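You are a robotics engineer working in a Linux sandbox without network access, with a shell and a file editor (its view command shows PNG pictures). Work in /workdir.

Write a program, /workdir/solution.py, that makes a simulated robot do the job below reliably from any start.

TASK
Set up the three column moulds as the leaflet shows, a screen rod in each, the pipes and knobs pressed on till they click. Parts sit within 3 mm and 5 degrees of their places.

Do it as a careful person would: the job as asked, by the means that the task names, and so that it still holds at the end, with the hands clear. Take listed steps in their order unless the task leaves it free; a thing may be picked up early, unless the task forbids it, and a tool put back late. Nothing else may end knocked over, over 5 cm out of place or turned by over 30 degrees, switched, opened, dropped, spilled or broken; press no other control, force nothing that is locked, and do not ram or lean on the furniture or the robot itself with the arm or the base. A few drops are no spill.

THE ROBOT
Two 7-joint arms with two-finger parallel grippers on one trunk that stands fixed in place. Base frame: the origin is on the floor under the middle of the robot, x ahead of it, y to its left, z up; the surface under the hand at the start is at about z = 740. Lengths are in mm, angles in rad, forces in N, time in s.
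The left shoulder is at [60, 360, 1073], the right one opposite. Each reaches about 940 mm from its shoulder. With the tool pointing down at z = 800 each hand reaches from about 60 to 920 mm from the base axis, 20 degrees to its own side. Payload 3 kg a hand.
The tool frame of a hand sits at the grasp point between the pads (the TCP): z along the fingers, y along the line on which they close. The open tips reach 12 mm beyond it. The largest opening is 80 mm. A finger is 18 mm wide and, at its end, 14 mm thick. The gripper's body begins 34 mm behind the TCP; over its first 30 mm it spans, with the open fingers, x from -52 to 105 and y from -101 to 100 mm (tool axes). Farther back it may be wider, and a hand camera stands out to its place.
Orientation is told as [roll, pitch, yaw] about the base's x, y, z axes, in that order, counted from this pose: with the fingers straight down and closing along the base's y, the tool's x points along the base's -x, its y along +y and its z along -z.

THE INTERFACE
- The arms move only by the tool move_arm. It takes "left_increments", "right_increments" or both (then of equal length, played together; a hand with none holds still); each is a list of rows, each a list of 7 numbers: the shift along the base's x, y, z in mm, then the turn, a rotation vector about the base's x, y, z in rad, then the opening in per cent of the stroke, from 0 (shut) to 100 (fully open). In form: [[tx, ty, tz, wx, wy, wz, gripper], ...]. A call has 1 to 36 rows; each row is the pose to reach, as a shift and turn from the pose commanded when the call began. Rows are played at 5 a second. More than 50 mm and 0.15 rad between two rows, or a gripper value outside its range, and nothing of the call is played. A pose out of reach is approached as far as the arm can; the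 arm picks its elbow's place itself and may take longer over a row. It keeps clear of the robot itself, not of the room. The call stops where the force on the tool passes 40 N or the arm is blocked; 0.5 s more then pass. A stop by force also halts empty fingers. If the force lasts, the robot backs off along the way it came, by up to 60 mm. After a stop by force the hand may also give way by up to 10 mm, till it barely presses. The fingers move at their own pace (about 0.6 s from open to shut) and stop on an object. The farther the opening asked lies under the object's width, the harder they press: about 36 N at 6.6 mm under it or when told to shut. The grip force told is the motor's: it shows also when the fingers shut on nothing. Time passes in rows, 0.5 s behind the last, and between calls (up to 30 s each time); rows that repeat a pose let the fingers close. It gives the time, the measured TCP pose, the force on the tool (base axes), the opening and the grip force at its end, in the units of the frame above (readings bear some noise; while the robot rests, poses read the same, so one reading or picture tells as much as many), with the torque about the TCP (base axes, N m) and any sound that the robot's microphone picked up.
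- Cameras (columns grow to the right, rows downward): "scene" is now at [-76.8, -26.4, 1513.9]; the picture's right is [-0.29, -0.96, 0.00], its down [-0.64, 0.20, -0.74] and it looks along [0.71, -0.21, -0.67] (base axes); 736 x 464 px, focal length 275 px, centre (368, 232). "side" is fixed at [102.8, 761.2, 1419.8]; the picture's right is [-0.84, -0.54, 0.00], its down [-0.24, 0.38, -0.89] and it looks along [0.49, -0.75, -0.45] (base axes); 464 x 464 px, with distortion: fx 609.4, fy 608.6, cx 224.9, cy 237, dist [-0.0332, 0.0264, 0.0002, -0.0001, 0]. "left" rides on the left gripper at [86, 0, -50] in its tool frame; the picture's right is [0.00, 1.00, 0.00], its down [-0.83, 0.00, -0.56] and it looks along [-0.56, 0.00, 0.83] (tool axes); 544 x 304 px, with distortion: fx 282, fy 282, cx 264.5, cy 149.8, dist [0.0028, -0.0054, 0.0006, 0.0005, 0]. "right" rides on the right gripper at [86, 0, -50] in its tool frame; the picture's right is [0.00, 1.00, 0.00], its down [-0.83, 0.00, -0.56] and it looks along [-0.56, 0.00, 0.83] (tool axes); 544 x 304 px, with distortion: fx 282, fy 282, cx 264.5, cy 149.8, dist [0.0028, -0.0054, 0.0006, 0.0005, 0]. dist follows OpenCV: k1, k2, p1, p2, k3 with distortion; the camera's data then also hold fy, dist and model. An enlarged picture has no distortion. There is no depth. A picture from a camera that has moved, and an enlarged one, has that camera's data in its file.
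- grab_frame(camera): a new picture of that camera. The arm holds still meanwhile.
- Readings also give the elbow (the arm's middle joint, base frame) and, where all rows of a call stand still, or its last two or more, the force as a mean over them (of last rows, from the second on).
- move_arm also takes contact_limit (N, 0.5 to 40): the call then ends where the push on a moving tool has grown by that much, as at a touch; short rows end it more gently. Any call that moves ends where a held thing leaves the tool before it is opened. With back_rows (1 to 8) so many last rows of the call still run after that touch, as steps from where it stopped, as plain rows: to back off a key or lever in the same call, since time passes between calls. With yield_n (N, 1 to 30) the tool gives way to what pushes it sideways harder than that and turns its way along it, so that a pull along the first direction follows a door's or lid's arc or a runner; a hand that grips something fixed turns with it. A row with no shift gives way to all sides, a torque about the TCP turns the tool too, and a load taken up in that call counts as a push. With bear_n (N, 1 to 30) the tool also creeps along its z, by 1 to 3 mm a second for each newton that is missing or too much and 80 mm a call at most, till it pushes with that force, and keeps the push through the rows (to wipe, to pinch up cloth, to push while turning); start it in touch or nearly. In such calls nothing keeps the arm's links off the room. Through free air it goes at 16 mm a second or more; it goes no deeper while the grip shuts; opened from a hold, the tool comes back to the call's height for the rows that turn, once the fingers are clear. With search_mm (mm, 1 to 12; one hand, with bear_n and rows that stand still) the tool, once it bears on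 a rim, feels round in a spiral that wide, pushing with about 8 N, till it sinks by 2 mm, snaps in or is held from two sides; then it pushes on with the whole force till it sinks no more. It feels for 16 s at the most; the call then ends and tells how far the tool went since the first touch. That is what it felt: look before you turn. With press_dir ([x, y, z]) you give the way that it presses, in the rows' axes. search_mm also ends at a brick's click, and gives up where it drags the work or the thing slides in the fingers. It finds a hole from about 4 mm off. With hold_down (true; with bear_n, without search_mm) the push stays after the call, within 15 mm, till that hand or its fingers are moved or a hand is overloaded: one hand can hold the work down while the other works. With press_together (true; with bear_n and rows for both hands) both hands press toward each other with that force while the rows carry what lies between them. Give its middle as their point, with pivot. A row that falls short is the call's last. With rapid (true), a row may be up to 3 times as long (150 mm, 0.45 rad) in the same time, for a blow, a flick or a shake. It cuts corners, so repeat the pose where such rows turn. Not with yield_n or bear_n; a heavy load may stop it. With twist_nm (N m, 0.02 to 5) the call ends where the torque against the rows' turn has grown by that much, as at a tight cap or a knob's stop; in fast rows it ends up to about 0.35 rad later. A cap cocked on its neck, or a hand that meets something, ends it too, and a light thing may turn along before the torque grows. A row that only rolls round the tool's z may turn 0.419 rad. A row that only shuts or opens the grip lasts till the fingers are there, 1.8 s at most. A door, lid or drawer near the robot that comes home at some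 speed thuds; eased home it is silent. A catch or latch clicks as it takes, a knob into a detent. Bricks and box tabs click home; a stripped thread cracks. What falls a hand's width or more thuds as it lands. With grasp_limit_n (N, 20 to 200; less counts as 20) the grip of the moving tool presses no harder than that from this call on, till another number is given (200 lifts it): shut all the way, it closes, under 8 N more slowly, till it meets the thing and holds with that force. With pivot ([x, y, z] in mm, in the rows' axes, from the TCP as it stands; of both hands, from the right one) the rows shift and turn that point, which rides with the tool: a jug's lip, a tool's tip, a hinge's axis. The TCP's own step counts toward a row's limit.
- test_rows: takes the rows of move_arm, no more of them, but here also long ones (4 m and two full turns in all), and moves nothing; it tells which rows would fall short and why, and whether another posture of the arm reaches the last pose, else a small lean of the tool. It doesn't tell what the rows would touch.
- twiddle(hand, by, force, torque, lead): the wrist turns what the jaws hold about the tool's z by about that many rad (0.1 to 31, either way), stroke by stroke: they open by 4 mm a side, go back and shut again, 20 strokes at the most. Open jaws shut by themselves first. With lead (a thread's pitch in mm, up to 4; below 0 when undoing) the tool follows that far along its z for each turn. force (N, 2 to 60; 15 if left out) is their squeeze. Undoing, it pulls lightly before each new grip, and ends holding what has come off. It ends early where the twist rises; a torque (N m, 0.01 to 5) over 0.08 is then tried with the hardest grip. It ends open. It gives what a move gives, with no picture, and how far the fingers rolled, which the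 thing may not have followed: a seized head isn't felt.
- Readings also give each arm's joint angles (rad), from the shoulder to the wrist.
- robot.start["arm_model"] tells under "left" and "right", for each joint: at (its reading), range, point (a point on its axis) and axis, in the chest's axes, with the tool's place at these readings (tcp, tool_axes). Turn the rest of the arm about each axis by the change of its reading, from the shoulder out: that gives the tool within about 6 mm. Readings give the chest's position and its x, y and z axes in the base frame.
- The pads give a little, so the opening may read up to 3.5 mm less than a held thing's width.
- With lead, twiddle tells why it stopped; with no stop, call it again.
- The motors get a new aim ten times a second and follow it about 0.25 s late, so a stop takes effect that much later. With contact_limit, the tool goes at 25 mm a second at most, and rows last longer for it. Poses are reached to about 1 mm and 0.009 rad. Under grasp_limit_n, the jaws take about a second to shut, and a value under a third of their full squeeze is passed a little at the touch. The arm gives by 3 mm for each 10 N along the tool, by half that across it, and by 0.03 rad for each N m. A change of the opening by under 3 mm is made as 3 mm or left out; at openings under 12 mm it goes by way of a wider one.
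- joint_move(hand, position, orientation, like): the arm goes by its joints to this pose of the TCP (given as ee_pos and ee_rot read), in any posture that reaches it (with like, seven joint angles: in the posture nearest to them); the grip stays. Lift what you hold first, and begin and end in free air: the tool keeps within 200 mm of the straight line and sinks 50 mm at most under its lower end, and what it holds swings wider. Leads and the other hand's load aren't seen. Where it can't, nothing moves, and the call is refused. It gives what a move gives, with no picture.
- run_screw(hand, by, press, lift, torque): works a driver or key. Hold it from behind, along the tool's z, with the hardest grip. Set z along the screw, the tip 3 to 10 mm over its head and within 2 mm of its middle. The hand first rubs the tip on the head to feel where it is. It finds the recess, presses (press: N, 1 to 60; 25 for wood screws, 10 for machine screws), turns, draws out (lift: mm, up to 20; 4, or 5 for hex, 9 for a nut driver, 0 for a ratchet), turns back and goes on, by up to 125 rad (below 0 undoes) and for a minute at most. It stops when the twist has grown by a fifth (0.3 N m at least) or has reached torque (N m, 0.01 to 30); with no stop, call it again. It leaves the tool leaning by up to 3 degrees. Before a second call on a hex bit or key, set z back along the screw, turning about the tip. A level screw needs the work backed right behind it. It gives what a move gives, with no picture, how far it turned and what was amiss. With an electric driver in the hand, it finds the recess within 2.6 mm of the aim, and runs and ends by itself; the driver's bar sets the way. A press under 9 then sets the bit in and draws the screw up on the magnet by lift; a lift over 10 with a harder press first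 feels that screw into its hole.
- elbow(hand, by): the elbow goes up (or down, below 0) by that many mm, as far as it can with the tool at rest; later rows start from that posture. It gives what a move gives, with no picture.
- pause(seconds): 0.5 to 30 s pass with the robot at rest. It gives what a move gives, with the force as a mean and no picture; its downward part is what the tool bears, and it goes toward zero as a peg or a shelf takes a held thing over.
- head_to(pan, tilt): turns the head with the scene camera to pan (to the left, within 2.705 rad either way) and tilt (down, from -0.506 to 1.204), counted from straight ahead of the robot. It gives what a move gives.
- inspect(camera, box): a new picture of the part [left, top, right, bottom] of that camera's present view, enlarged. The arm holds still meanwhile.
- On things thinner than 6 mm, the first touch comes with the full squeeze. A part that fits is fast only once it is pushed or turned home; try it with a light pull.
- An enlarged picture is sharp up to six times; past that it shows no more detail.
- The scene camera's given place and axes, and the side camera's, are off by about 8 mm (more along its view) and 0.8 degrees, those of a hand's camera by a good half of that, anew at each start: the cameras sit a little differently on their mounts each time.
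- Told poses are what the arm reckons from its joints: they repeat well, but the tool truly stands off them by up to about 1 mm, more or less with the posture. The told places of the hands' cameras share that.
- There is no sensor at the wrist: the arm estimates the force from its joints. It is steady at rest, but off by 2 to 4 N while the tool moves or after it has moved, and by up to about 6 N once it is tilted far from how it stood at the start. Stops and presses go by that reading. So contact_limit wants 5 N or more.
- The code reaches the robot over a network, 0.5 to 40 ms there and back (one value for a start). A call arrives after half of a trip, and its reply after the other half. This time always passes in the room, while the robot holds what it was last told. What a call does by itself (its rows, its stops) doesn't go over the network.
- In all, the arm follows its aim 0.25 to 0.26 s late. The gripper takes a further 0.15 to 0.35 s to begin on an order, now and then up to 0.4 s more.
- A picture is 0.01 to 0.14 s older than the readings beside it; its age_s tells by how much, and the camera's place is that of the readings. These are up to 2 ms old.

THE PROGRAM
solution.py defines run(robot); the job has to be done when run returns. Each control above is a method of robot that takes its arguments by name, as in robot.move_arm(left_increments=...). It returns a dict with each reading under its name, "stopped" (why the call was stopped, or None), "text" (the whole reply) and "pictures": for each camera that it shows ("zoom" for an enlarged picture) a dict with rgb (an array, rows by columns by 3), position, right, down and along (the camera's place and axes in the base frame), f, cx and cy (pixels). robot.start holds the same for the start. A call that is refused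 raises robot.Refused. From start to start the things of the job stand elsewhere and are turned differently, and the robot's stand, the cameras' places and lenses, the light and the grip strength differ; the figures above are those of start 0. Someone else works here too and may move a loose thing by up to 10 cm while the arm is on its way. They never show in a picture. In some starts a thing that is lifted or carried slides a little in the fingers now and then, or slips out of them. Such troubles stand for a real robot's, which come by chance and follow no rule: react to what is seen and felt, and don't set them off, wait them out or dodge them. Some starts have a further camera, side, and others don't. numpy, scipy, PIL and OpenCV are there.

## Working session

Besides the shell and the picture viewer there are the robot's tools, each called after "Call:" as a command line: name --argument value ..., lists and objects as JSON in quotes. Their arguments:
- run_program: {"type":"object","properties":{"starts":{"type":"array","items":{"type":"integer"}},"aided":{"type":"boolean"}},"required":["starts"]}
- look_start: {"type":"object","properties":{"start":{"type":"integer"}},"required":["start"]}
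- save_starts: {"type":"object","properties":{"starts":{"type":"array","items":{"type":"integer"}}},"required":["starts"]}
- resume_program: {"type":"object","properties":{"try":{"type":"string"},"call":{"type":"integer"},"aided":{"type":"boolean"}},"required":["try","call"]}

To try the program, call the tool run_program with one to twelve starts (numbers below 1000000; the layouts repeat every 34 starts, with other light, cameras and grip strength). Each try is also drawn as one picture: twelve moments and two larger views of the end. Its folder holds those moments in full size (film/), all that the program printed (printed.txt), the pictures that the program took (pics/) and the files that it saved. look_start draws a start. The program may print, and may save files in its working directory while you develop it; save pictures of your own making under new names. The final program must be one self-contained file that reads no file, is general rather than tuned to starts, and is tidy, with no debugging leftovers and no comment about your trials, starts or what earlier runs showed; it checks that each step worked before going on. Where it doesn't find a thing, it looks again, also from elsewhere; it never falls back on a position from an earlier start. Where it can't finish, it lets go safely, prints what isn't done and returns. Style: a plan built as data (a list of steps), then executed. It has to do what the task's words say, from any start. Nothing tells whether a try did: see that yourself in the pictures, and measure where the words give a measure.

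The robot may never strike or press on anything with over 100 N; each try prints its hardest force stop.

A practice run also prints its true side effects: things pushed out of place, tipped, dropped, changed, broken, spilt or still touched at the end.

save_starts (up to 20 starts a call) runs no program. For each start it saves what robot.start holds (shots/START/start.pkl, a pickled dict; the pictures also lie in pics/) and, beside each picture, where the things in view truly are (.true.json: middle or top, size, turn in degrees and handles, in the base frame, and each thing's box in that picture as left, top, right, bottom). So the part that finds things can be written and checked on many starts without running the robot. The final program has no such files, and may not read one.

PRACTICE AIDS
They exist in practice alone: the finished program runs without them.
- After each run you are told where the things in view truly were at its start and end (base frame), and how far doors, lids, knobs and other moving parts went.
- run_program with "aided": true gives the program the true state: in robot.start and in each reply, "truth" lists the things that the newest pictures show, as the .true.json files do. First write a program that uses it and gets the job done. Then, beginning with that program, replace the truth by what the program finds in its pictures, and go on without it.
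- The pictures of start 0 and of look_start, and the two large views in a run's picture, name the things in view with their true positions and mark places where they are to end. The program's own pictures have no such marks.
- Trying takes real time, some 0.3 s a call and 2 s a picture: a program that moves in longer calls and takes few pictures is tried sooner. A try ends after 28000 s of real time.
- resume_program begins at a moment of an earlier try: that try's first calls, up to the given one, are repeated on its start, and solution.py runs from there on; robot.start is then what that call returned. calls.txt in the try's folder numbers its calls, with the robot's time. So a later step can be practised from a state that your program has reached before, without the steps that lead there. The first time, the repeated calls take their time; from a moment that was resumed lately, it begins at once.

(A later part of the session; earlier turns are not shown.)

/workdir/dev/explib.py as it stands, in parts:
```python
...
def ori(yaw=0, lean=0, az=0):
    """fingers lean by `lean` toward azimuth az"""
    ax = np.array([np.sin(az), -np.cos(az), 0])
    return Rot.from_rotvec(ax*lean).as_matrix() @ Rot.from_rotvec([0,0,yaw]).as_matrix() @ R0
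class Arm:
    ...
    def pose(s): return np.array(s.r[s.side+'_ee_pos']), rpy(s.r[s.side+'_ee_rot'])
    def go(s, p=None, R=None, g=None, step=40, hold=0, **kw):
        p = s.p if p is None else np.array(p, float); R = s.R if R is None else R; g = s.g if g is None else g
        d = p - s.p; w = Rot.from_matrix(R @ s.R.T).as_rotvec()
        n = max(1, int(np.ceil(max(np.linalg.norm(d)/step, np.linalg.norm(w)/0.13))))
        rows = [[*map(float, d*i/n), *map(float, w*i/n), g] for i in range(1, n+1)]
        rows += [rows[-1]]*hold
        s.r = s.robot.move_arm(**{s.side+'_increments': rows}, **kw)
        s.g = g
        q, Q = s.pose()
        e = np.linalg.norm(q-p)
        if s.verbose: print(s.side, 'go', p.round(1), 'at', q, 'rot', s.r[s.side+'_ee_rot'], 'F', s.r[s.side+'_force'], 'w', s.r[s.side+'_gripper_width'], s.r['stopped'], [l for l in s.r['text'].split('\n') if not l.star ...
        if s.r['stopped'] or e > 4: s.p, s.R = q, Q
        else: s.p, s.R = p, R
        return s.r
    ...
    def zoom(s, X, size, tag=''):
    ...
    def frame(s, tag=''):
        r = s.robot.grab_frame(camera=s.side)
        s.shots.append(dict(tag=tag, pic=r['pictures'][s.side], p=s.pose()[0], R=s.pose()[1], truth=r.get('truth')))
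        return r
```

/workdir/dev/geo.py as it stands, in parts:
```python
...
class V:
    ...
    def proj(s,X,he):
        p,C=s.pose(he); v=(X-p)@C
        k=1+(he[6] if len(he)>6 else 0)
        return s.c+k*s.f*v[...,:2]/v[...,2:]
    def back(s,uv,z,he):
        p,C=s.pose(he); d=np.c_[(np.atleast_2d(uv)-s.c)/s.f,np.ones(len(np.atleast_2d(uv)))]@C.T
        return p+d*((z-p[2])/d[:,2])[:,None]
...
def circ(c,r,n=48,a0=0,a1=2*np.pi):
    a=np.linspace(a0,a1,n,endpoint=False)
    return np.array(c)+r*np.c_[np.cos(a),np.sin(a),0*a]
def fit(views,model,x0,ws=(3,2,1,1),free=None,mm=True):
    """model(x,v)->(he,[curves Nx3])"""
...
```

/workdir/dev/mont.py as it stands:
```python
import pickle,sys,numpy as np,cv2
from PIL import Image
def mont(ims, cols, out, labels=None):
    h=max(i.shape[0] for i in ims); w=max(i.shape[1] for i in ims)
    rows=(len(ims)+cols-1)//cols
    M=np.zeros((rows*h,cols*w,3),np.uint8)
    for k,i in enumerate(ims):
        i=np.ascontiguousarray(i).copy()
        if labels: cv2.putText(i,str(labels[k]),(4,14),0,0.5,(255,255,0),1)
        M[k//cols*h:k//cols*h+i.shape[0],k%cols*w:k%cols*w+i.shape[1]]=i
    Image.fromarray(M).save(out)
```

Call:
run_program --starts '[1,2,3,4,6,10,11,14]' --aided true

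```text
start 1: the program ran to its end; ended at 33 s after 27 calls; force stops 0; side effects: none; picture: runs/006_start1/film.png
truly, at the start (base frame, mm): foot bung middle [652.0, 20.0, 757.0], turned -95.0 degrees; flower screen rod middle [612.0, -464.0, 811.0], turned -124.0 degrees; guide lid middle [657.0, -616.0, 750.0], turned -98.0 degrees; foot bung middle [734.0, 3.0, 757.0], turned -91.0 degrees; flower screen rod middle [745.0, -499.0, 811.0], turned -100.0 degrees; guide lid middle [748.0, -595.0, 750.0], turned -79.0 degrees; foot bung middle [884.0, 32.0, 757.0], turned -92.0 degrees; flower screen rod middle [834.0, -482.0, 811.0], turned -116.0 degrees; guide lid middle [838.0, -606.0, 750.0], turned -85.0 degrees; pipe yoke middle [706.0, -311.0, 745.0], turned -84.0 degrees; mould pipe middle [609.0, -144.0, 795.0], turned -30.0 degrees; pull knob middle [593.0, -253.0, 751.0], turned -7.0 degrees; mould pipe middle [735.0, -116.0, 795.0], turned -6.0 degrees; pull knob middle [612.0, -328.0, 751.0], turned 10.0 degrees; mould pipe middle [849.0, -65.0, 795.0], turned -3.0 degrees; pull knob middle [623.0, -397.0, 751.0], turned 8.0 degrees
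truly, at the end (base frame, mm): foot bung middle [652.0, 20.0, 757.0], turned -95.0 degrees; flower screen rod middle [612.0, -464.0, 811.0], turned -124.0 degrees; guide lid middle [657.0, -616.0, 750.0], turned -98.0 degrees; foot bung middle [734.0, 3.0, 757.0], turned -91.0 degrees; flower screen rod middle [745.0, -499.0, 811.0], turned -100.0 degrees; guide lid middle [748.0, -595.0, 750.0], turned -79.0 degrees; foot bung middle [884.0, 32.0, 757.0], turned -92.0 degrees; flower screen rod middle [834.0, -482.0, 811.0], turned -116.0 degrees; guide lid middle [838.0, -606.0, 750.0], turned -85.0 degrees; pipe yoke middle [706.0, -311.0, 745.0], turned -84.0 degrees; mould pipe middle [609.0, -144.0, 795.0], turned -30.0 degrees; pull knob middle [593.0, -253.0, 751.0], turned -7.0 degrees; mould pipe middle [735.0, -116.0, 795.0], turned -6.0 degrees; pull knob middle [612.0, -328.0, 751.0], turned 10.0 degrees; mould pipe middle [849.0, -65.0, 795.0], turned -3.0 degrees; pull knob middle [623.0, -397.0, 751.0], turned 8.0 degrees

start 2: the program ran to its end; ended at 34 s after 27 calls; force stops 0; side effects: none; picture: runs/006_start2/film.png
truly, at the start (base frame, mm): foot bung middle [643.0, -3.0, 757.0], turned -66.0 degrees; flower screen rod middle [650.0, -484.0, 811.0], turned -107.0 degrees; guide lid middle [644.0, -663.0, 750.0], turned -102.0 degrees; foot bung middle [733.0, 26.0, 757.0], turned -101.0 degrees; flower screen rod middle [706.0, -553.0, 811.0], turned -104.0 degrees; guide lid middle [744.0, -631.0, 750.0], turned -82.0 degrees; foot bung middle [839.0, -3.0, 757.0], turned -105.0 degrees; flower screen rod middle [829.0, -488.0, 811.0], turned -106.0 degrees; guide lid middle [823.0, -586.0, 750.0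], turned -93.0 degrees; pipe yoke middle [733.0, -341.0, 745.0], turned -88.0 degrees; mould pipe middle [611.0, -170.0, 795.0], turned 4.0 degrees; pull knob middle [702.0, -169.0, 751.0], turned -16.0 degrees; mould pipe middle [754.0, -95.0, 795.0], turned 24.0 degrees; pull knob middle [612.0, -284.0, 751.0], turned -11.0 degrees; mould pipe middle [861.0, -137.0, 795.0], turned -14.0 degrees; pull knob middle [586.0, -373.0, 751.0], turned 9.0 degrees
truly, at the end (base frame, mm): foot bung middle [643.0, -3.0, 757.0], turned -66.0 degrees; flower screen rod middle [650.0, -484.0, 811.0], turned -107.0 degrees; guide lid middle [644.0, -663.0, 750.0], turned -102.0 degrees; foot bung middle [733.0, 26.0, 757.0], turned -101.0 degrees; flower screen rod middle [706.0, -553.0, 811.0], turned -104.0 degrees; guide lid middle [744.0, -631.0, 750.0], turned -82.0 degrees; foot bung middle [839.0, -3.0, 757.0], turned -105.0 degrees; flower screen rod middle [829.0, -488.0, 811.0], turned -106.0 degrees; guide lid middle [823.0, -586.0, 750.0], turned -93.0 degrees; pipe yoke middle [733.0, -341.0, 745.0], turned -88.0 degrees; mould pipe middle [611.0, -170.0, 795.0], turned 4.0 degrees; pull knob middle [702.0, -169.0, 751.0], turned -16.0 degrees; mould pipe middle [754.0, -95.0, 795.0], turned 24.0 degrees; pull knob middle [612.0, -284.0, 751.0], turned -11.0 degrees; mould pipe middle [861.0, -137.0, 795.0], turned -14.0 degrees; pull knob middle [586.0, -373.0, 751.0], turned 9.0 degrees

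start 3: the program ran to its end; ended at 35 s after 27 calls; force stops 0; side effects: none; picture: runs/006_start3/film.png
truly, at the start (base frame, mm): foot bung middle [621.0, 18.0, 757.0], turned -122.0 degrees; flower screen rod middle [639.0, -537.0, 811.0], turned -75.0 degrees; guide lid middle [637.0, -656.0, 750.0], turned -93.0 degrees; foot bung middle [731.0, -13.0, 757.0], turned -92.0 degrees; flower screen rod middle [635.0, -460.0, 811.0], turned -82.0 degrees; guide lid middle [726.0, -616.0, 750.0], turned -77.0 degrees; foot bung middle [859.0, -7.0, 757.0], turned -108.0 degrees; flower screen rod middle [807.0, -536.0, 811.0], turned -116.0 degrees; guide lid middle [825.0, -623.0, 750.0], turned -81.0 degrees; pipe yoke middle [736.0, -308.0, 745.0], turned -89.0 degrees; mould pipe middle [627.0, -83.0, 795.0], turned -9.0 degrees; pull knob middle [670.0, -193.0, 751.0], turned -5.0 degrees; mould pipe middle [737.0, -108.0, 795.0], turned 27.0 degrees; pull knob middle [591.0, -214.0, 751.0], turned -3.0 degrees; mould pipe middle [840.0, -121.0, 795.0], turned 5.0 degrees; pull knob middle [639.0, -369.0, 751.0], turned -23.0 degrees
truly, at the end (base frame, mm): foot bung middle [621.0, 18.0, 757.0], turned -122.0 degrees; flower screen rod middle [639.0, -537.0, 811.0], turned -75.0 degrees; guide lid middle [637.0, -656.0, 750.0], turned -93.0 degrees; foot bung middle [731.0, -13.0, 757.0], turned -92.0 degrees; flower screen rod middle [635.0, -460.0, 811.0], turned -82.0 degrees; guide lid middle [726.0, -616.0, 750.0], turned -77.0 degrees; foot bung middle [859.0, -7.0, 757.0], turned -108.0 degrees; flower screen rod middle [807.0, -536.0, 811.0], turned -116.0 degrees; guide lid middle [825.0, -623.0, 750.0],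 turned -81.0 degrees; pipe yoke middle [736.0, -308.0, 745.0], turned -89.0 degrees; mould pipe middle [627.0, -83.0, 795.0], turned -9.0 degrees; pull knob middle [670.0, -193.0, 751.0], turned -5.0 degrees; mould pipe middle [737.0, -108.0, 795.0], turned 27.0 degrees; pull knob middle [591.0, -214.0, 751.0], turned -3.0 degrees; mould pipe middle [840.0, -121.0, 795.0], turned 5.0 degrees; pull knob middle [639.0, -369.0, 751.0], turned -23.0 degrees

start 4: the program ran to its end; ended at 34 s after 27 calls; force stops 0; side effects: none; picture: runs/006_start4/film.png
truly, at the start (base frame, mm): foot bung middle [635.0, 13.0, 757.0], turned -80.0 degrees; flower screen rod middle [604.0, -423.0, 811.0], turned -84.0 degrees; guide lid middle [622.0, -602.0, 750.0], turned -65.0 degrees; foot bung middle [727.0, 18.0, 757.0], turned -76.0 degrees; flower screen rod middle [693.0, -505.0, 811.0], turned -101.0 degrees; guide lid middle [746.0, -648.0, 750.0], turned -62.0 degrees; foot bung middle [857.0, -8.0, 757.0], turned -103.0 degrees; flower screen rod middle [796.0, -563.0, 811.0], turned -68.0 degrees; guide lid middle [854.0, -637.0, 750.0], turned -85.0 degrees; pipe yoke middle [703.0, -314.0, 745.0], turned -80.0 degrees; mould pipe middle [644.0, -88.0, 795.0], turned 19.0 degrees; pull knob middle [603.0, -244.0, 751.0], turned 25.0 degrees; mould pipe middle [758.0, -119.0, 795.0], turned 18.0 degrees; pull knob middle [598.0, -311.0, 751.0], turned 3.0 degrees; mould pipe middle [835.0, -88.0, 795.0], turned 15.0 degrees; pull knob middle [598.0, -370.0, 751.0], turned -7.0 degrees
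truly, at the end (base frame, mm): foot bung middle [635.0, 13.0, 757.0], turned -80.0 degrees; flower screen rod middle [604.0, -423.0, 811.0], turned -84.0 degrees; guide lid middle [622.0, -602.0, 750.0], turned -65.0 degrees; foot bung middle [727.0, 18.0, 757.0], turned -76.0 degrees; flower screen rod middle [693.0, -505.0, 811.0], turned -101.0 degrees; guide lid middle [746.0, -648.0, 750.0], turned -62.0 degrees; foot bung middle [857.0, -8.0, 757.0], turned -103.0 degrees; flower screen rod middle [796.0, -563.0, 811.0], turned -68.0 degrees; guide lid middle [854.0, -637.0, 750.0], turned -85.0 degrees; pipe yoke middle [703.0, -314.0, 745.0], turned -80.0 degrees; mould pipe middle [644.0, -88.0, 795.0], turned 19.0 degrees; pull knob middle [603.0, -244.0, 751.0], turned 25.0 degrees; mould pipe middle [758.0, -119.0, 795.0], turned 18.0 degrees; pull knob middle [598.0, -311.0, 751.0], turned 3.0 degrees; mould pipe middle [835.0, -88.0, 795.0], turned 15.0 degrees; pull knob middle [598.0, -370.0, 751.0], turned -7.0 degrees

start 6: the program ran to its end; ended at 36 s after 27 calls; force stops 0; side effects: none; picture: runs/006_start6/film.png
truly, at the start (base frame, mm): foot bung middle [614.0, 10.0, 757.0], turned -59.0 degrees; flower screen rod middle [637.0, -464.0, 811.0], turned -85.0 degrees; guide lid middle [659.0, -673.0, 750.0], turned -91.0 degrees; foot bung middle [745.0, 3.0, 757.0], turned -105.0 degrees; flower screen rod middle [737.0, -536.0, 811.0], turned -90.0 degrees; guide lid middle [634.0, -588.0, 750.0], turned -83.0 degrees; foot bung middle [866.0, -14.0, 757.0], turned -69.0 degrees; flower screen rod middle [815.0, -489.0, 811.0], turned -116.0 degrees; guide lid middle [814.0, -651.0, 750.0], turned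 -90.0 degrees; pipe yoke middle [714.0, -339.0, 745.0], turned -87.0 degrees; mould pipe middle [650.0, -75.0, 795.0], turned 9.0 degrees; pull knob middle [643.0, -233.0, 751.0], turned 32.0 degrees; mould pipe middle [727.0, -111.0, 795.0], turned 2.0 degrees; pull knob middle [630.0, -293.0, 751.0], turned 20.0 degrees; mould pipe middle [860.0, -113.0, 795.0], turned 27.0 degrees; pull knob middle [602.0, -347.0, 751.0], turned -5.0 degrees
truly, at the end (base frame, mm): foot bung middle [614.0, 10.0, 757.0], turned -59.0 degrees; flower screen rod middle [637.0, -464.0, 811.0], turned -85.0 degrees; guide lid middle [659.0, -673.0, 750.0], turned -91.0 degrees; foot bung middle [745.0, 3.0, 757.0], turned -105.0 degrees; flower screen rod middle [737.0, -536.0, 811.0], turned -90.0 degrees; guide lid middle [634.0, -588.0, 750.0], turned -83.0 degrees; foot bung middle [866.0, -14.0, 757.0], turned -69.0 degrees; flower screen rod middle [815.0, -489.0, 811.0], turned -116.0 degrees; guide lid middle [814.0, -651.0, 750.0], turned -90.0 degrees; pipe yoke middle [714.0, -339.0, 745.0], turned -87.0 degrees; mould pipe middle [650.0, -75.0, 795.0], turned 9.0 degrees; pull knob middle [643.0, -233.0, 751.0], turned 32.0 degrees; mould pipe middle [727.0, -111.0, 795.0], turned 2.0 degrees; pull knob middle [630.0, -293.0, 751.0], turned 20.0 degrees; mould pipe middle [860.0, -113.0, 795.0], turned 27.0 degrees; pull knob middle [602.0, -347.0, 751.0], turned -5.0 degrees

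start 10: the program ran to its end; ended at 34 s after 27 calls; force stops 0; side effects: none; picture: runs/006_start10/film.png
truly, at the start (base frame, mm): foot bung middle [630.0, 16.0, 757.0], turned -69.0 degrees; flower screen rod middle [611.0, -507.0, 811.0], turned -104.0 degrees; guide lid middle [752.0, -692.0, 750.0], turned -95.0 degrees; foot bung middle [724.0, -31.0, 757.0], turned -88.0 degrees; flower screen rod middle [640.0, -438.0, 811.0], turned -109.0 degrees; guide lid middle [655.0, -600.0, 750.0], turned -60.0 degrees; foot bung middle [868.0, 18.0, 757.0], turned -82.0 degrees; flower screen rod middle [756.0, -501.0, 811.0], turned -104.0 degrees; guide lid middle [833.0, -630.0, 750.0], turned -111.0 degrees; pipe yoke middle [723.0, -308.0, 745.0], turned -89.0 degrees; mould pipe middle [612.0, -98.0, 795.0], turned 6.0 degrees; pull knob middle [589.0, -265.0, 751.0], turned -24.0 degrees; mould pipe middle [735.0, -109.0, 795.0], turned -16.0 degrees; pull knob middle [645.0, -233.0, 751.0], turned -12.0 degrees; mould pipe middle [869.0, -63.0, 795.0], turned -32.0 degrees; pull knob middle [622.0, -329.0, 751.0], turned 17.0 degrees
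truly, at the end (base frame, mm): foot bung middle [630.0, 16.0, 757.0], turned -69.0 degrees; flower screen rod middle [611.0, -507.0, 811.0], turned -104.0 degrees; guide lid middle [752.0, -692.0, 750.0], turned -95.0 degrees; foot bung middle [724.0, -31.0, 757.0], turned -88.0 degrees; flower screen rod middle [640.0, -438.0, 811.0], turned -109.0 degrees; guide lid middle [655.0, -600.0, 750.0], turned -60.0 degrees; foot bung middle [868.0, 18.0, 757.0], turned -82.0 degrees; flower screen rod middle [756.0, -501.0, 811.0], turned -104.0 degrees; guide lid middle [833.0, -630.0, 750.0], turned -111.0 degrees; pipe yoke middle [723.0, -308.0, 745.0], turned -89.0 degrees; mould pipe middle [612.0, -98.0, 795.0], turned 6.0 degrees; pull knob middle [589.0, -265.0, 751.0], turned -24.0 degrees; mould pipe middle [735.0, -109.0, 795.0], turned -16.0 degrees; pull knob middle [645.0, -233.0, 751.0], turned -12.0 degrees; mould pipe middle [869.0, -63.0, 795.0], turned -32.0 degrees; pull knob middle [622.0, -329.0, 751.0], turned 17.0 degrees

start 11: the program ran to its end; ended at 34 s after 27 calls; force stops 0; side effects: none; picture: runs/006_start11/film.png
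truly, at the start (base frame, mm): foot bung middle [636.0, 33.0, 757.0], turned -92.0 degrees; flower screen rod middle [612.0, -456.0, 811.0], turned -69.0 degrees; guide lid middle [654.0, -614.0, 750.0], turned -90.0 degrees; foot bung middle [738.0, -11.0, 757.0], turned -93.0 degrees; flower screen rod middle [716.0, -515.0, 811.0], turned -100.0 degrees; guide lid middle [731.0, -635.0, 750.0], turned -94.0 degrees; foot bung middle [869.0, -6.0, 757.0], turned -109.0 degrees; flower screen rod middle [846.0, -482.0, 811.0], turned -109.0 degrees; guide lid middle [817.0, -659.0, 750.0], turned -107.0 degrees; pipe yoke middle [739.0, -312.0, 745.0], turned -80.0 degrees; mould pipe middle [595.0, -133.0, 795.0], turned -1.0 degrees; pull knob middle [609.0, -233.0, 751.0], turned -16.0 degrees; mould pipe middle [670.0, -107.0, 795.0], turned 16.0 degrees; pull knob middle [653.0, -240.0, 751.0], turned -1.0 degrees; mould pipe middle [882.0, -104.0, 795.0], turned 3.0 degrees; pull knob middle [645.0, -363.0, 751.0], turned -21.0 degrees
truly, at the end (base frame, mm): foot bung middle [636.0, 33.0, 757.0], turned -92.0 degrees; flower screen rod middle [612.0, -456.0, 811.0], turned -69.0 degrees; guide lid middle [654.0, -614.0, 750.0], turned -90.0 degrees; foot bung middle [738.0, -11.0, 757.0], turned -93.0 degrees; flower screen rod middle [716.0, -515.0, 811.0], turned -100.0 degrees; guide lid middle [731.0, -635.0, 750.0], turned -94.0 degrees; foot bung middle [869.0, -6.0, 757.0], turned -109.0 degrees; flower screen rod middle [846.0, -482.0, 811.0], turned -109.0 degrees; guide lid middle [817.0, -659.0, 750.0], turned -107.0 degrees; pipe yoke middle [739.0, -312.0, 745.0], turned -80.0 degrees; mould pipe middle [595.0, -133.0, 795.0], turned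 -1.0 degrees; pull knob middle [609.0, -233.0, 751.0], turned -16.0 degrees; mould pipe middle [670.0, -107.0, 795.0], turned 16.0 degrees; pull knob middle [653.0, -240.0, 751.0], turned -1.0 degrees; mould pipe middle [882.0, -104.0, 795.0], turned 3.0 degrees; pull knob middle [645.0, -363.0, 751.0], turned -21.0 degrees

start 14: the program ran to its end; ended at 33 s after 27 calls; force stops 0; side effects: none; picture: runs/006_start14/film.png
truly, at the start (base frame, mm): foot bung middle [604.0, -1.0, 757.0], turned -91.0 degrees; flower screen rod middle [634.0, -522.0, 811.0], turned -98.0 degrees; guide lid middle [615.0, -607.0, 750.0], turned -64.0 degrees; foot bung middle [714.0, -24.0, 757.0], turned -82.0 degrees; flower screen rod middle [735.0, -520.0, 811.0], turned -90.0 degrees; guide lid middle [735.0, -603.0, 750.0], turned -114.0 degrees; foot bung middle [869.0, 22.0, 757.0], turned -63.0 degrees; flower screen rod middle [820.0, -483.0, 811.0], turned -113.0 degrees; guide lid middle [824.0, -630.0, 750.0], turned -68.0 degrees; pipe yoke middle [703.0, -337.0, 745.0], turned -101.0 degrees; mould pipe middle [601.0, -150.0, 795.0], turned 6.0 degrees; pull knob middle [611.0, -229.0, 751.0], turned -12.0 degrees; mould pipe middle [692.0, -127.0, 795.0], turned -5.0 degrees; pull knob middle [582.0, -314.0, 751.0], turned -7.0 degrees; mould pipe middle [840.0, -114.0, 795.0], turned 6.0 degrees; pull knob middle [595.0, -437.0, 751.0], turned -25.0 degrees
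truly, at the end (base frame, mm): foot bung middle [604.0, -1.0, 757.0], turned -91.0 degrees; flower screen rod middle [634.0, -522.0, 811.0], turned -98.0 degrees; guide lid middle [615.0, -607.0, 750.0], turned -64.0 degrees; foot bung middle [714.0, -24.0, 757.0], turned -82.0 degrees; flower screen rod middle [735.0, -520.0, 811.0], turned -90.0 degrees; guide lid middle [735.0, -603.0, 750.0], turned -114.0 degrees; foot bung middle [869.0, 22.0, 757.0], turned -63.0 degrees; flower screen rod middle [820.0, -483.0, 811.0], turned -113.0 degrees; guide lid middle [824.0, -630.0, 750.0], turned -68.0 degrees; pipe yoke middle [703.0, -337.0, 745.0], turned -101.0 degrees; mould pipe middle [601.0, -150.0, 795.0], turned 6.0 degrees; pull knob middle [611.0, -229.0, 751.0], turned -12.0 degrees; mould pipe middle [692.0, -127.0, 795.0], turned -5.0 degrees; pull knob middle [582.0, -314.0, 751.0], turned -7.0 degrees; mould pipe middle [840.0, -114.0, 795.0], turned 6.0 degrees; pull knob middle [595.0, -437.0, 751.0], turned -25.0 degrees
```

```bash
cd /workdir && python3 -c "
import sys; sys.path.insert(0,'dev')
from mont import *
ims=[]
for s in (1,2,3,4,6,10,11,14):
    S=pickle.load(open(f'runs/006_start{s}/shots.pkl','rb'))
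    ims+=[S[i]['pic']['rgb'][::-1,::-1] for i in (2,0,13)]
mont(ims[:12],3,'pics/a.png'); mont(ims[12:],3,'pics/b.png')
"
```

```text
(no output)
```

View /workdir/pics/a.png

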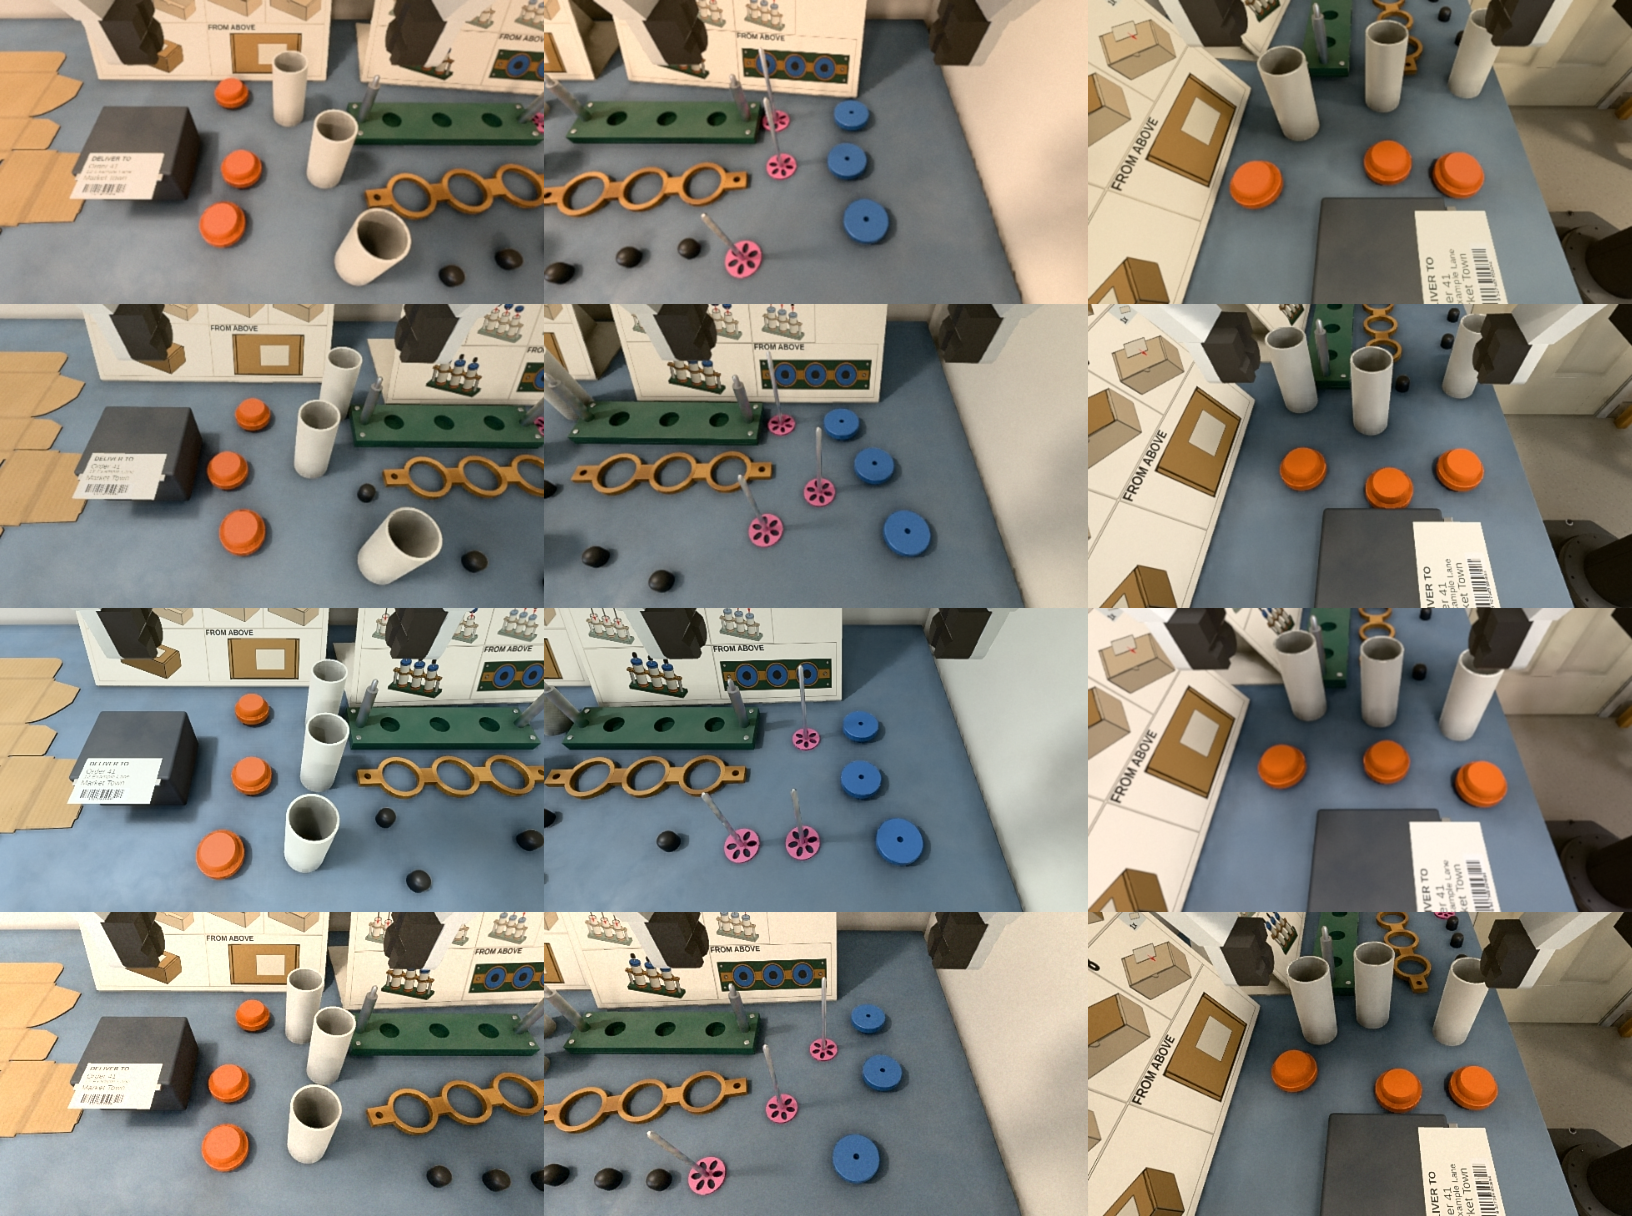

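View /workdir/pics/b.png

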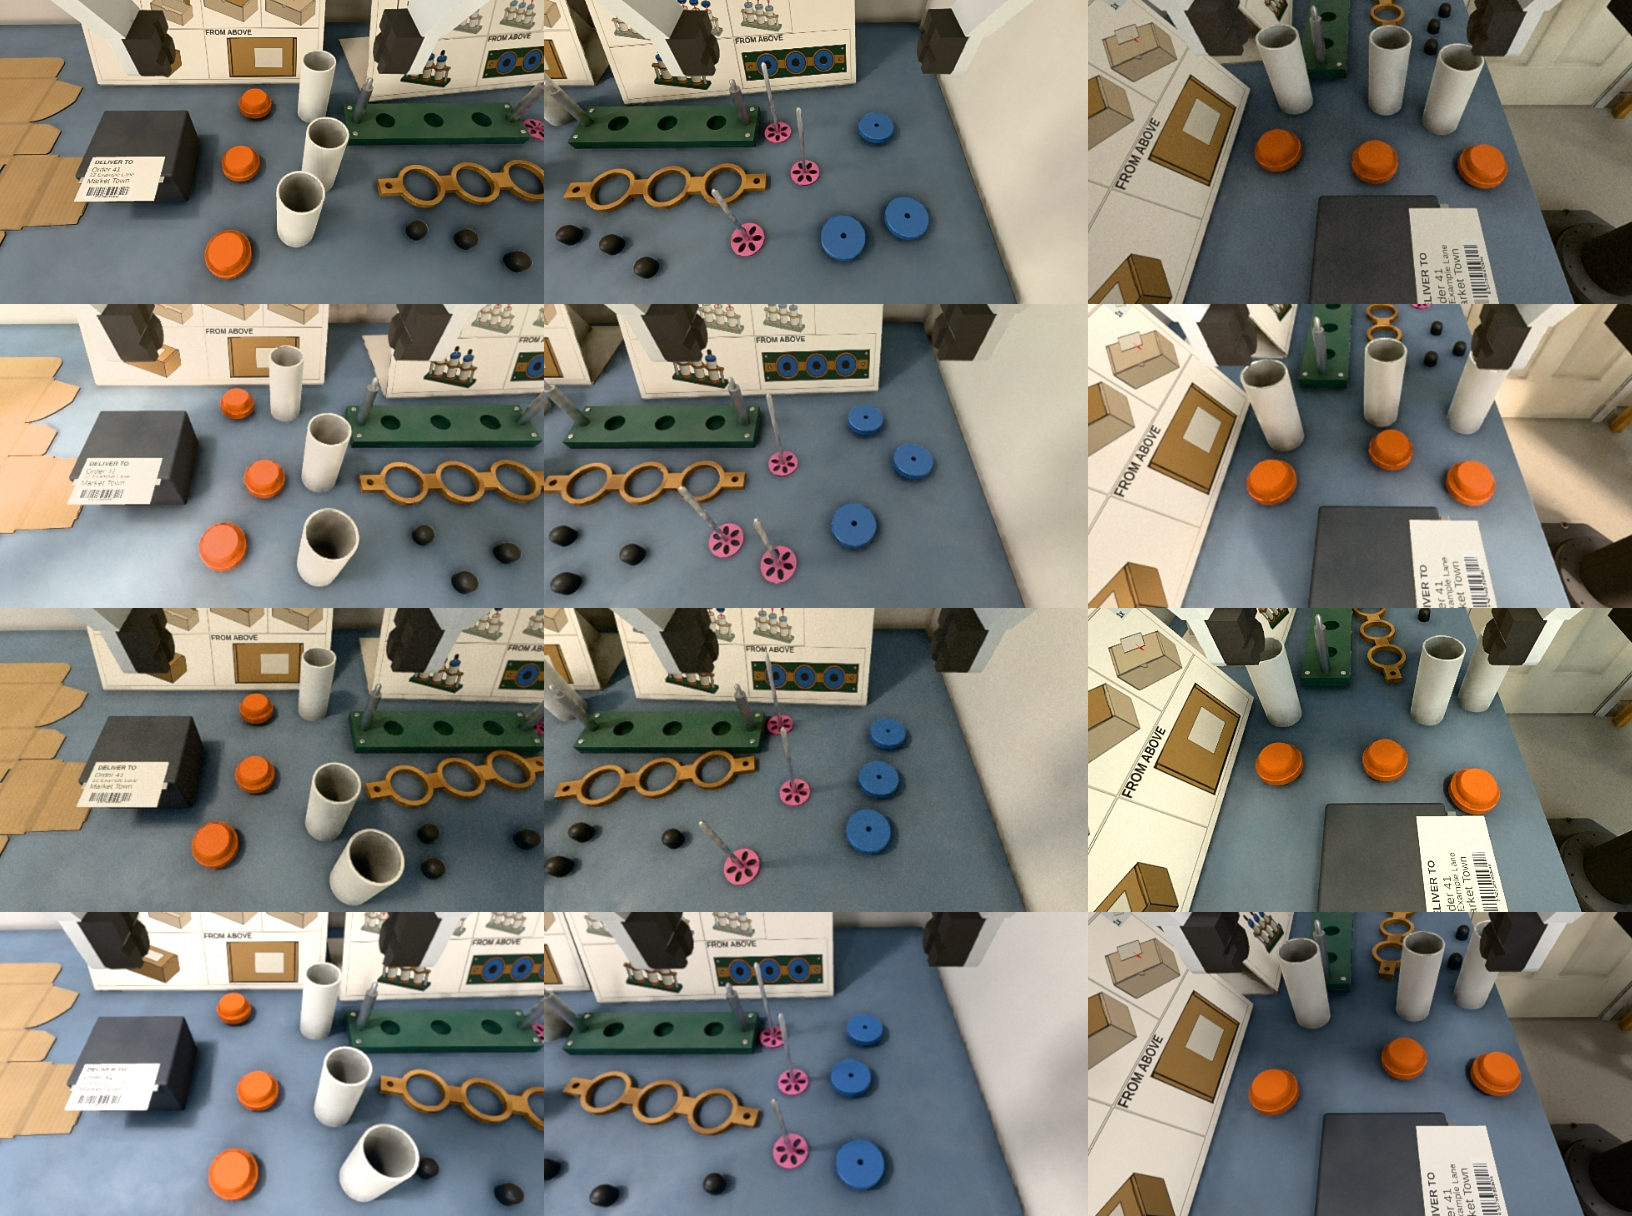

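```bash
cd /workdir && cat > dev/cal3.py <<'EOF'
import sys; sys.path.insert(0,'dev')
from geo import *; from mont import mont
def model(x,v):
    he=x[:7]; cx,cy,yaw,z,pitch,rs,hl,hw,sx,sy,sz,sr=x[7:]
    R=Rot.from_rotvec([0,0,yaw]).as_matrix()
    cs=[circ([0,k*pitch,z],rs) for k in(-1,0,1)]
    cs+=[circ([a*sx,b*sy,z+1.7],sr,16) for a in(-1,1) for b in(-1,1)]
    t=np.linspace(-.9,.9,50)
    cs+=[np.c_[0*t+a*hw,t*hl,0*t+z] for a in(-1,1)]
    t=np.linspace(-.9,.9,16)
    cs+=[np.c_[t*hw,0*t+a*hl,0*t+z] for a in(-1,1)]
    return he,[c@R.T+[cx,cy,0] for c in cs]
HE={}
for s in (1,2,3,4,6,10,11,14):
    S=pickle.load(open(f'runs/006_start{s}/shots.pkl','rb'))
    Vs=[V(q) for q in S if q['tag']=='cal']
    x0=[0,0,0,0,0,0,0, 824.3,-310,0,758,80,15.5,145,38,28,135,759,3.75]
    x,obs=fit(Vs,model,x0,ws=(10,8,6,4),free=[0,1,2,7,8,9])
    x,obs=fit(Vs,model,x,ws=(3,2,1,.7,.5),free=[0,1,2,3,4,5,7,8,9,10])
    print(s,x[:3],x[3:6]*1e3,x[7:11])
    x2,obs=fit(Vs,model,x,ws=(.7,.5),free=[0,1,2,3,4,5,6,7,8,9,10])
    print('  f free',x2[:3],x2[3:7]*1e3,x2[7:11])
    print('  per view',[(fit([v],model,x,ws=(.7,.5),free=[7,8])[0]-x)[7:9].round(2).tolist() for v in Vs])
    HE[s]=x
pickle.dump(HE,open('dev/he.pkl','wb'))
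EOF
sed -i "s/^    print('n'.*//" dev/geo.py; python3 dev/cal3.py
```

```text
1 [-2.679  1.038  1.018] [ 0.823  5.43  -7.539] [ 825.51  -309.64     0.004  758.245]
  f free [-2.686  1.037  0.892] [ 0.812  5.457 -7.57   0.476] [ 825.51  -309.639    0.004  758.246]
  per view [[-0.0, 0.07], [0.02, -0.06], [0.0, -0.03], [-0.04, -0.05]]
2 [ 0.385 -1.441  1.484] [  5.029   6.363 -12.555] [ 824.497 -309.762    0.002  757.491]
  f free [ 0.382 -1.436  1.826] [  5.066   6.38  -12.542  -1.282] [ 824.497 -309.761    0.002  757.488]
  per view [[0.02, 0.15], [-0.0, -0.08], [0.0, -0.07], [-0.05, -0.03]]
3 [-2.021 -2.965  0.367] [ 0.227 -1.678 -0.469] [ 824.666 -310.516    0.001  759.316]
  f free [-2.032 -2.951 -0.445] [ 0.217 -1.646 -0.469  3.033] [ 824.67  -310.521    0.     759.329]
  per view [[-0.04, 0.02], [0.07, 0.05], [-0.01, -0.04], [0.05, -0.03]]
4 [-1.601 -0.901 -1.299] [ 1.294 -2.577 -4.105] [ 824.681 -310.502   -0.     759.998]
  f free [-1.603 -0.917 -2.487] [ 1.174 -2.58  -4.087  4.459] [ 824.684 -310.51    -0.     760.007]
  per view [[-0.12, -0.11], [0.17, 0.1], [-0.01, 0.23], [0.1, -0.19]]
6 [ -0.631   0.7   -12.631] [-3.929 -9.235 13.763] [ 823.313 -309.516   -0.003  758.551]
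  f free [ -0.623   0.614 -14.408] [-4.262 -9.181 13.635  6.415] [ 823.312 -309.518   -0.003  758.565]
  per view [[-0.08, -0.14], [0.06, 0.11], [-0.0, 0.13], [0.08, -0.06]]
10 [-0.566 -1.399  2.345] [-2.714 -2.398  6.099] [ 824.256 -309.717   -0.001  758.348]
  f free [-0.621 -1.422  1.035] [-2.859 -2.161  5.928  4.939] [ 824.256 -309.716   -0.001  758.368]
  per view [[-0.05, 0.06], [0.07, 0.03], [-0.0, -0.04], [0.05, -0.07]]
11 [-1.056 -0.795 -3.991] [-4.86   9.822  2.747] [ 825.24  -309.747   -0.001  758.399]
  f free [-1.098 -0.824 -6.04 ] [-5.023  9.889  2.69   7.619] [ 825.247 -309.755   -0.001  758.414]
  per view [[-0.04, -0.08], [0.03, 0.08], [-0.0, 0.06], [0.06, -0.02]]
14 [-6.065  0.239  4.398] [7.546 7.136 3.624] [ 825.889 -308.872    0.004  759.045]
  f free [-6.066  0.238  4.428] [ 7.544  7.142  3.617 -0.113] [ 825.889 -308.871    0.004  759.045]
  per view [[-0.07, -0.07], [0.1, 0.07], [-0.01, 0.11], [0.06, -0.12]]
```

```bash
cd /workdir && cat > dev/env.py <<'EOF'
import sys; sys.path.insert(0,'dev')
from geo import *; from mont import mont
HE=pickle.load(open('dev/he.pkl','rb'))
S=pickle.load(open(f'runs/006_start3/shots.pkl','rb')); he=HE[3][:7]
up=lambda i,k=2: cv2.resize(S[i]['pic']['rgb'][::-1,::-1],None,fx=k,fy=k,interpolation=cv2.INTER_CUBIC)
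mont([up(2)[:,:760],up(12)[:,200:960],up(11)[:,150:910],up(1)[:,150:910]],2,'pics/a.png')
EOF
python3 dev/env.py
```

```text
(no output)
```

View /workdir/pics/a.png

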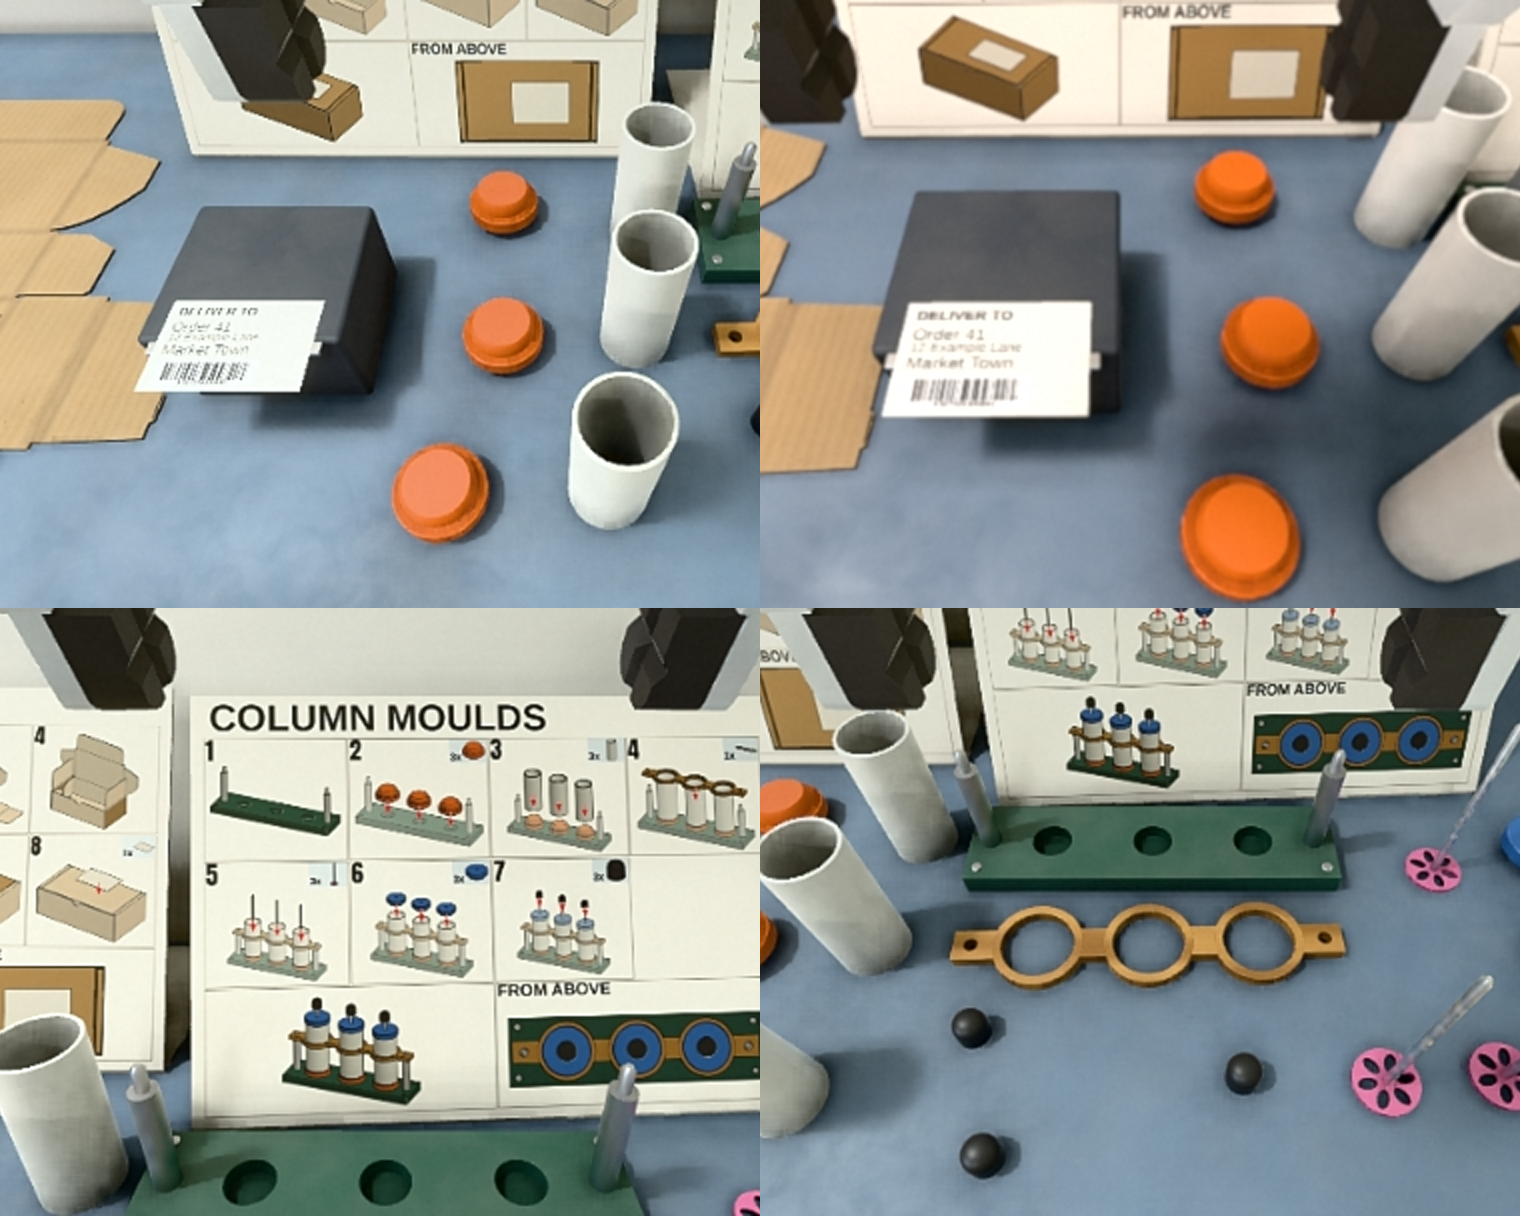

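```bash
cd /workdir && cat > dev/env.py <<'EOF'
import sys; sys.path.insert(0,'dev')
from geo import *
HE=pickle.load(open('dev/he.pkl','rb'))
S=pickle.load(open(f'runs/006_start3/shots.pkl','rb')); he=HE[3][:7]
def uv(x,y,ox,oy,cx): return np.array([543-((x-ox+cx+.5)/2-.5),303-((y-oy+.5)/2-.5)])
v2,v11,v1=V(S[2]),V(S[11]),V(S[1])
a=lambda x,y: uv(x,y,0,0,0); c=lambda x,y: uv(x,y,0,608,150); d=lambda x,y: uv(x,y,760,608,150)
print('box bottom', v2.back([a(374,393),a(398,268)],740.5,he))
for z in (790,795,800,805): print(z, v2.back([a(337,342),a(372,207),a(200,207),a(138,342),a(135,391),a(302,391)],z,he)[:,:2].round(0).tolist())
print('mailer leaflet', v2.back([a(192,156),a(612,157)],741,he))
print('col leaflet', v1.back([d(1000,806),d(1476,791)],741,he), v11.back([c(192,1130),c(755,1112)],741,he))
def tri(l):
    r=least_squares(lambda X: np.concatenate([v.proj(X,he)-u for v,u in l]),[950,-300,850.]); return r.x,r.fun
print(tri([(v11,c(495,982)),(v1,d(1243,682))]), tri([(v11,c(208,990)),(v1,d(992,688))]))
for z in (980,990,1000,1010): print(z,v11.back([c(191,697),c(172,690)],z,he))
v0=V(S[0]); print('wall',v0.back([[543-(930-544),303-(650-608)],[543-(1030-544),303-(900-608)]],740,he))
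v=V(S[13]); print('edge',v.back([[543-(1490-1088),303-(660-608)],[543-(1585-1088),303-(905-608)]],740,np.zeros(6)))
EOF
python3 dev/env.py
```

```text
box bottom [[693.274  75.371 740.5  ]
 [803.658  76.08  740.5  ]]
790 [[705.0, 88.0], [823.0, 87.0], [823.0, 216.0], [705.0, 214.0], [671.0, 201.0], [671.0, 101.0]]
795 [[702.0, 85.0], [818.0, 85.0], [818.0, 212.0], [702.0, 210.0], [669.0, 197.0], [669.0, 99.0]]
800 [[699.0, 83.0], [813.0, 83.0], [813.0, 208.0], [699.0, 205.0], [666.0, 193.0], [666.0, 96.0]]
805 [[696.0, 81.0], [808.0, 80.0], [808.0, 203.0], [696.0, 201.0], [664.0, 189.0], [664.0, 94.0]]
mailer leaflet [[ 936.195  289.476  741.   ]
 [ 935.196 -103.623  741.   ]]
col leaflet [[ 881.113 -174.944  741.   ]
 [ 900.09  -601.215  741.   ]] [[ 878.131 -175.134  741.   ]
 [ 895.38  -573.711  741.   ]]
(array([ 884.544, -376.262,  859.653]), array([-0.032,  0.151,  0.038, -0.163])) (array([ 956.412, -171.456,  804.856]), array([ 0.109,  0.883, -0.126, -0.917]))
980 [[1266.019  -83.155  980.   ]
 [1341.043  -34.33   980.   ]]
990 [[1171.58  -117.06   990.   ]
 [1235.977  -75.151  990.   ]]
1000 [[1077.141 -150.966 1000.   ]
 [1130.912 -115.972 1000.   ]]
1010 [[ 982.702 -184.871 1010.   ]
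 [1025.847 -156.793 1010.   ]]
wall [[1047.526 -788.596  740.   ]
 [ 571.772 -802.11   740.   ]]
edge [[ 540.677 -239.481  740.   ]
 [ 541.668  148.676  740.   ]]
```

```bash
cd /workdir && cat > dev/exp4.py <<'EOF'
def run(robot):
    Arm.verbose=True
    A = Arm(robot,'right'); L = Arm(robot,'left')
    L.go([480,300,1100])
    def fine(p,R,n=3):
        for i in range(n):
            q,Q=A.pose()
            A.go(A.p+(np.array(p)-q), R@Q.T@A.R, hold=1)
    def tr(r,name):
        r=A.frame('truth'); print('   truth',[(t['name'],t['centre'],t['tilt']) for t in r['truth'] if t['centre'][0]>780 and -280<t['centre'][1]<-200] if isinstance(r['truth'],list) else r['truth'])
    S=np.array([824.3,-230.0])
    def job(name,xy,z,yaw,w,zlift,zpre,zseat,lim,look,size,yaw2=0.8):
        print('==',name)
        g=(w+16)/0.8
        A.go([*xy,zlift],ori(yaw),g=g); A.go([*xy,z+60],hold=1); A.zoom([*xy,z-look],size,name+' pre')
        A.go([*xy,z],hold=1); A.frame(name+' open')
        A.go(g=0,hold=3); print(A.r['right_gripper_force'])
        A.go([*xy,zlift],hold=1); A.frame(name+' held'); A.zoom(A.p-[0,0,look],size,name+' held')
        A.go([*S,zlift],ori(yaw2)); A.go([*S,zpre+25],hold=1); A.frame(name+' over'); A.zoom(A.p-[0,0,look+15],size+30,name+' over')
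        A.go([*S,zpre],hold=1); fine([*S,zpre],ori(yaw2))
        A.go([*S,zseat-4],step=2,contact_limit=8)
        A.go()
        if lim:
            A.go(A.p-[0,0,22],step=1.5,contact_limit=lim)
            A.go()
        A.go(g=g,hold=2)
        A.go([*S,zlift],hold=1); tr(A.r,name)
    job('bung',[619,35],774.5,-1.3,44,930,795,783.5,0,15,70)
    job('pipe',[641,-87],838,0,50,990,874,868,36,95,80)
    job('rod',[631,-514],866,0,6,1030,1010,909,0,120,70)
    job('lid',[641,-611],762,0,56,970,950,894,0,10,70)
    job('knob',[598,-280],754,0,23,980,942,930,36,3,50)
    pickle.dump(A.shots+L.shots, open('shots.pkl','wb'))
EOF
sed -i "s/'head','t:'/'head','t:','truth'/" dev/explib.py; cat dev/explib.py dev/exp4.py > solution.py
```

```text
(no output)
```

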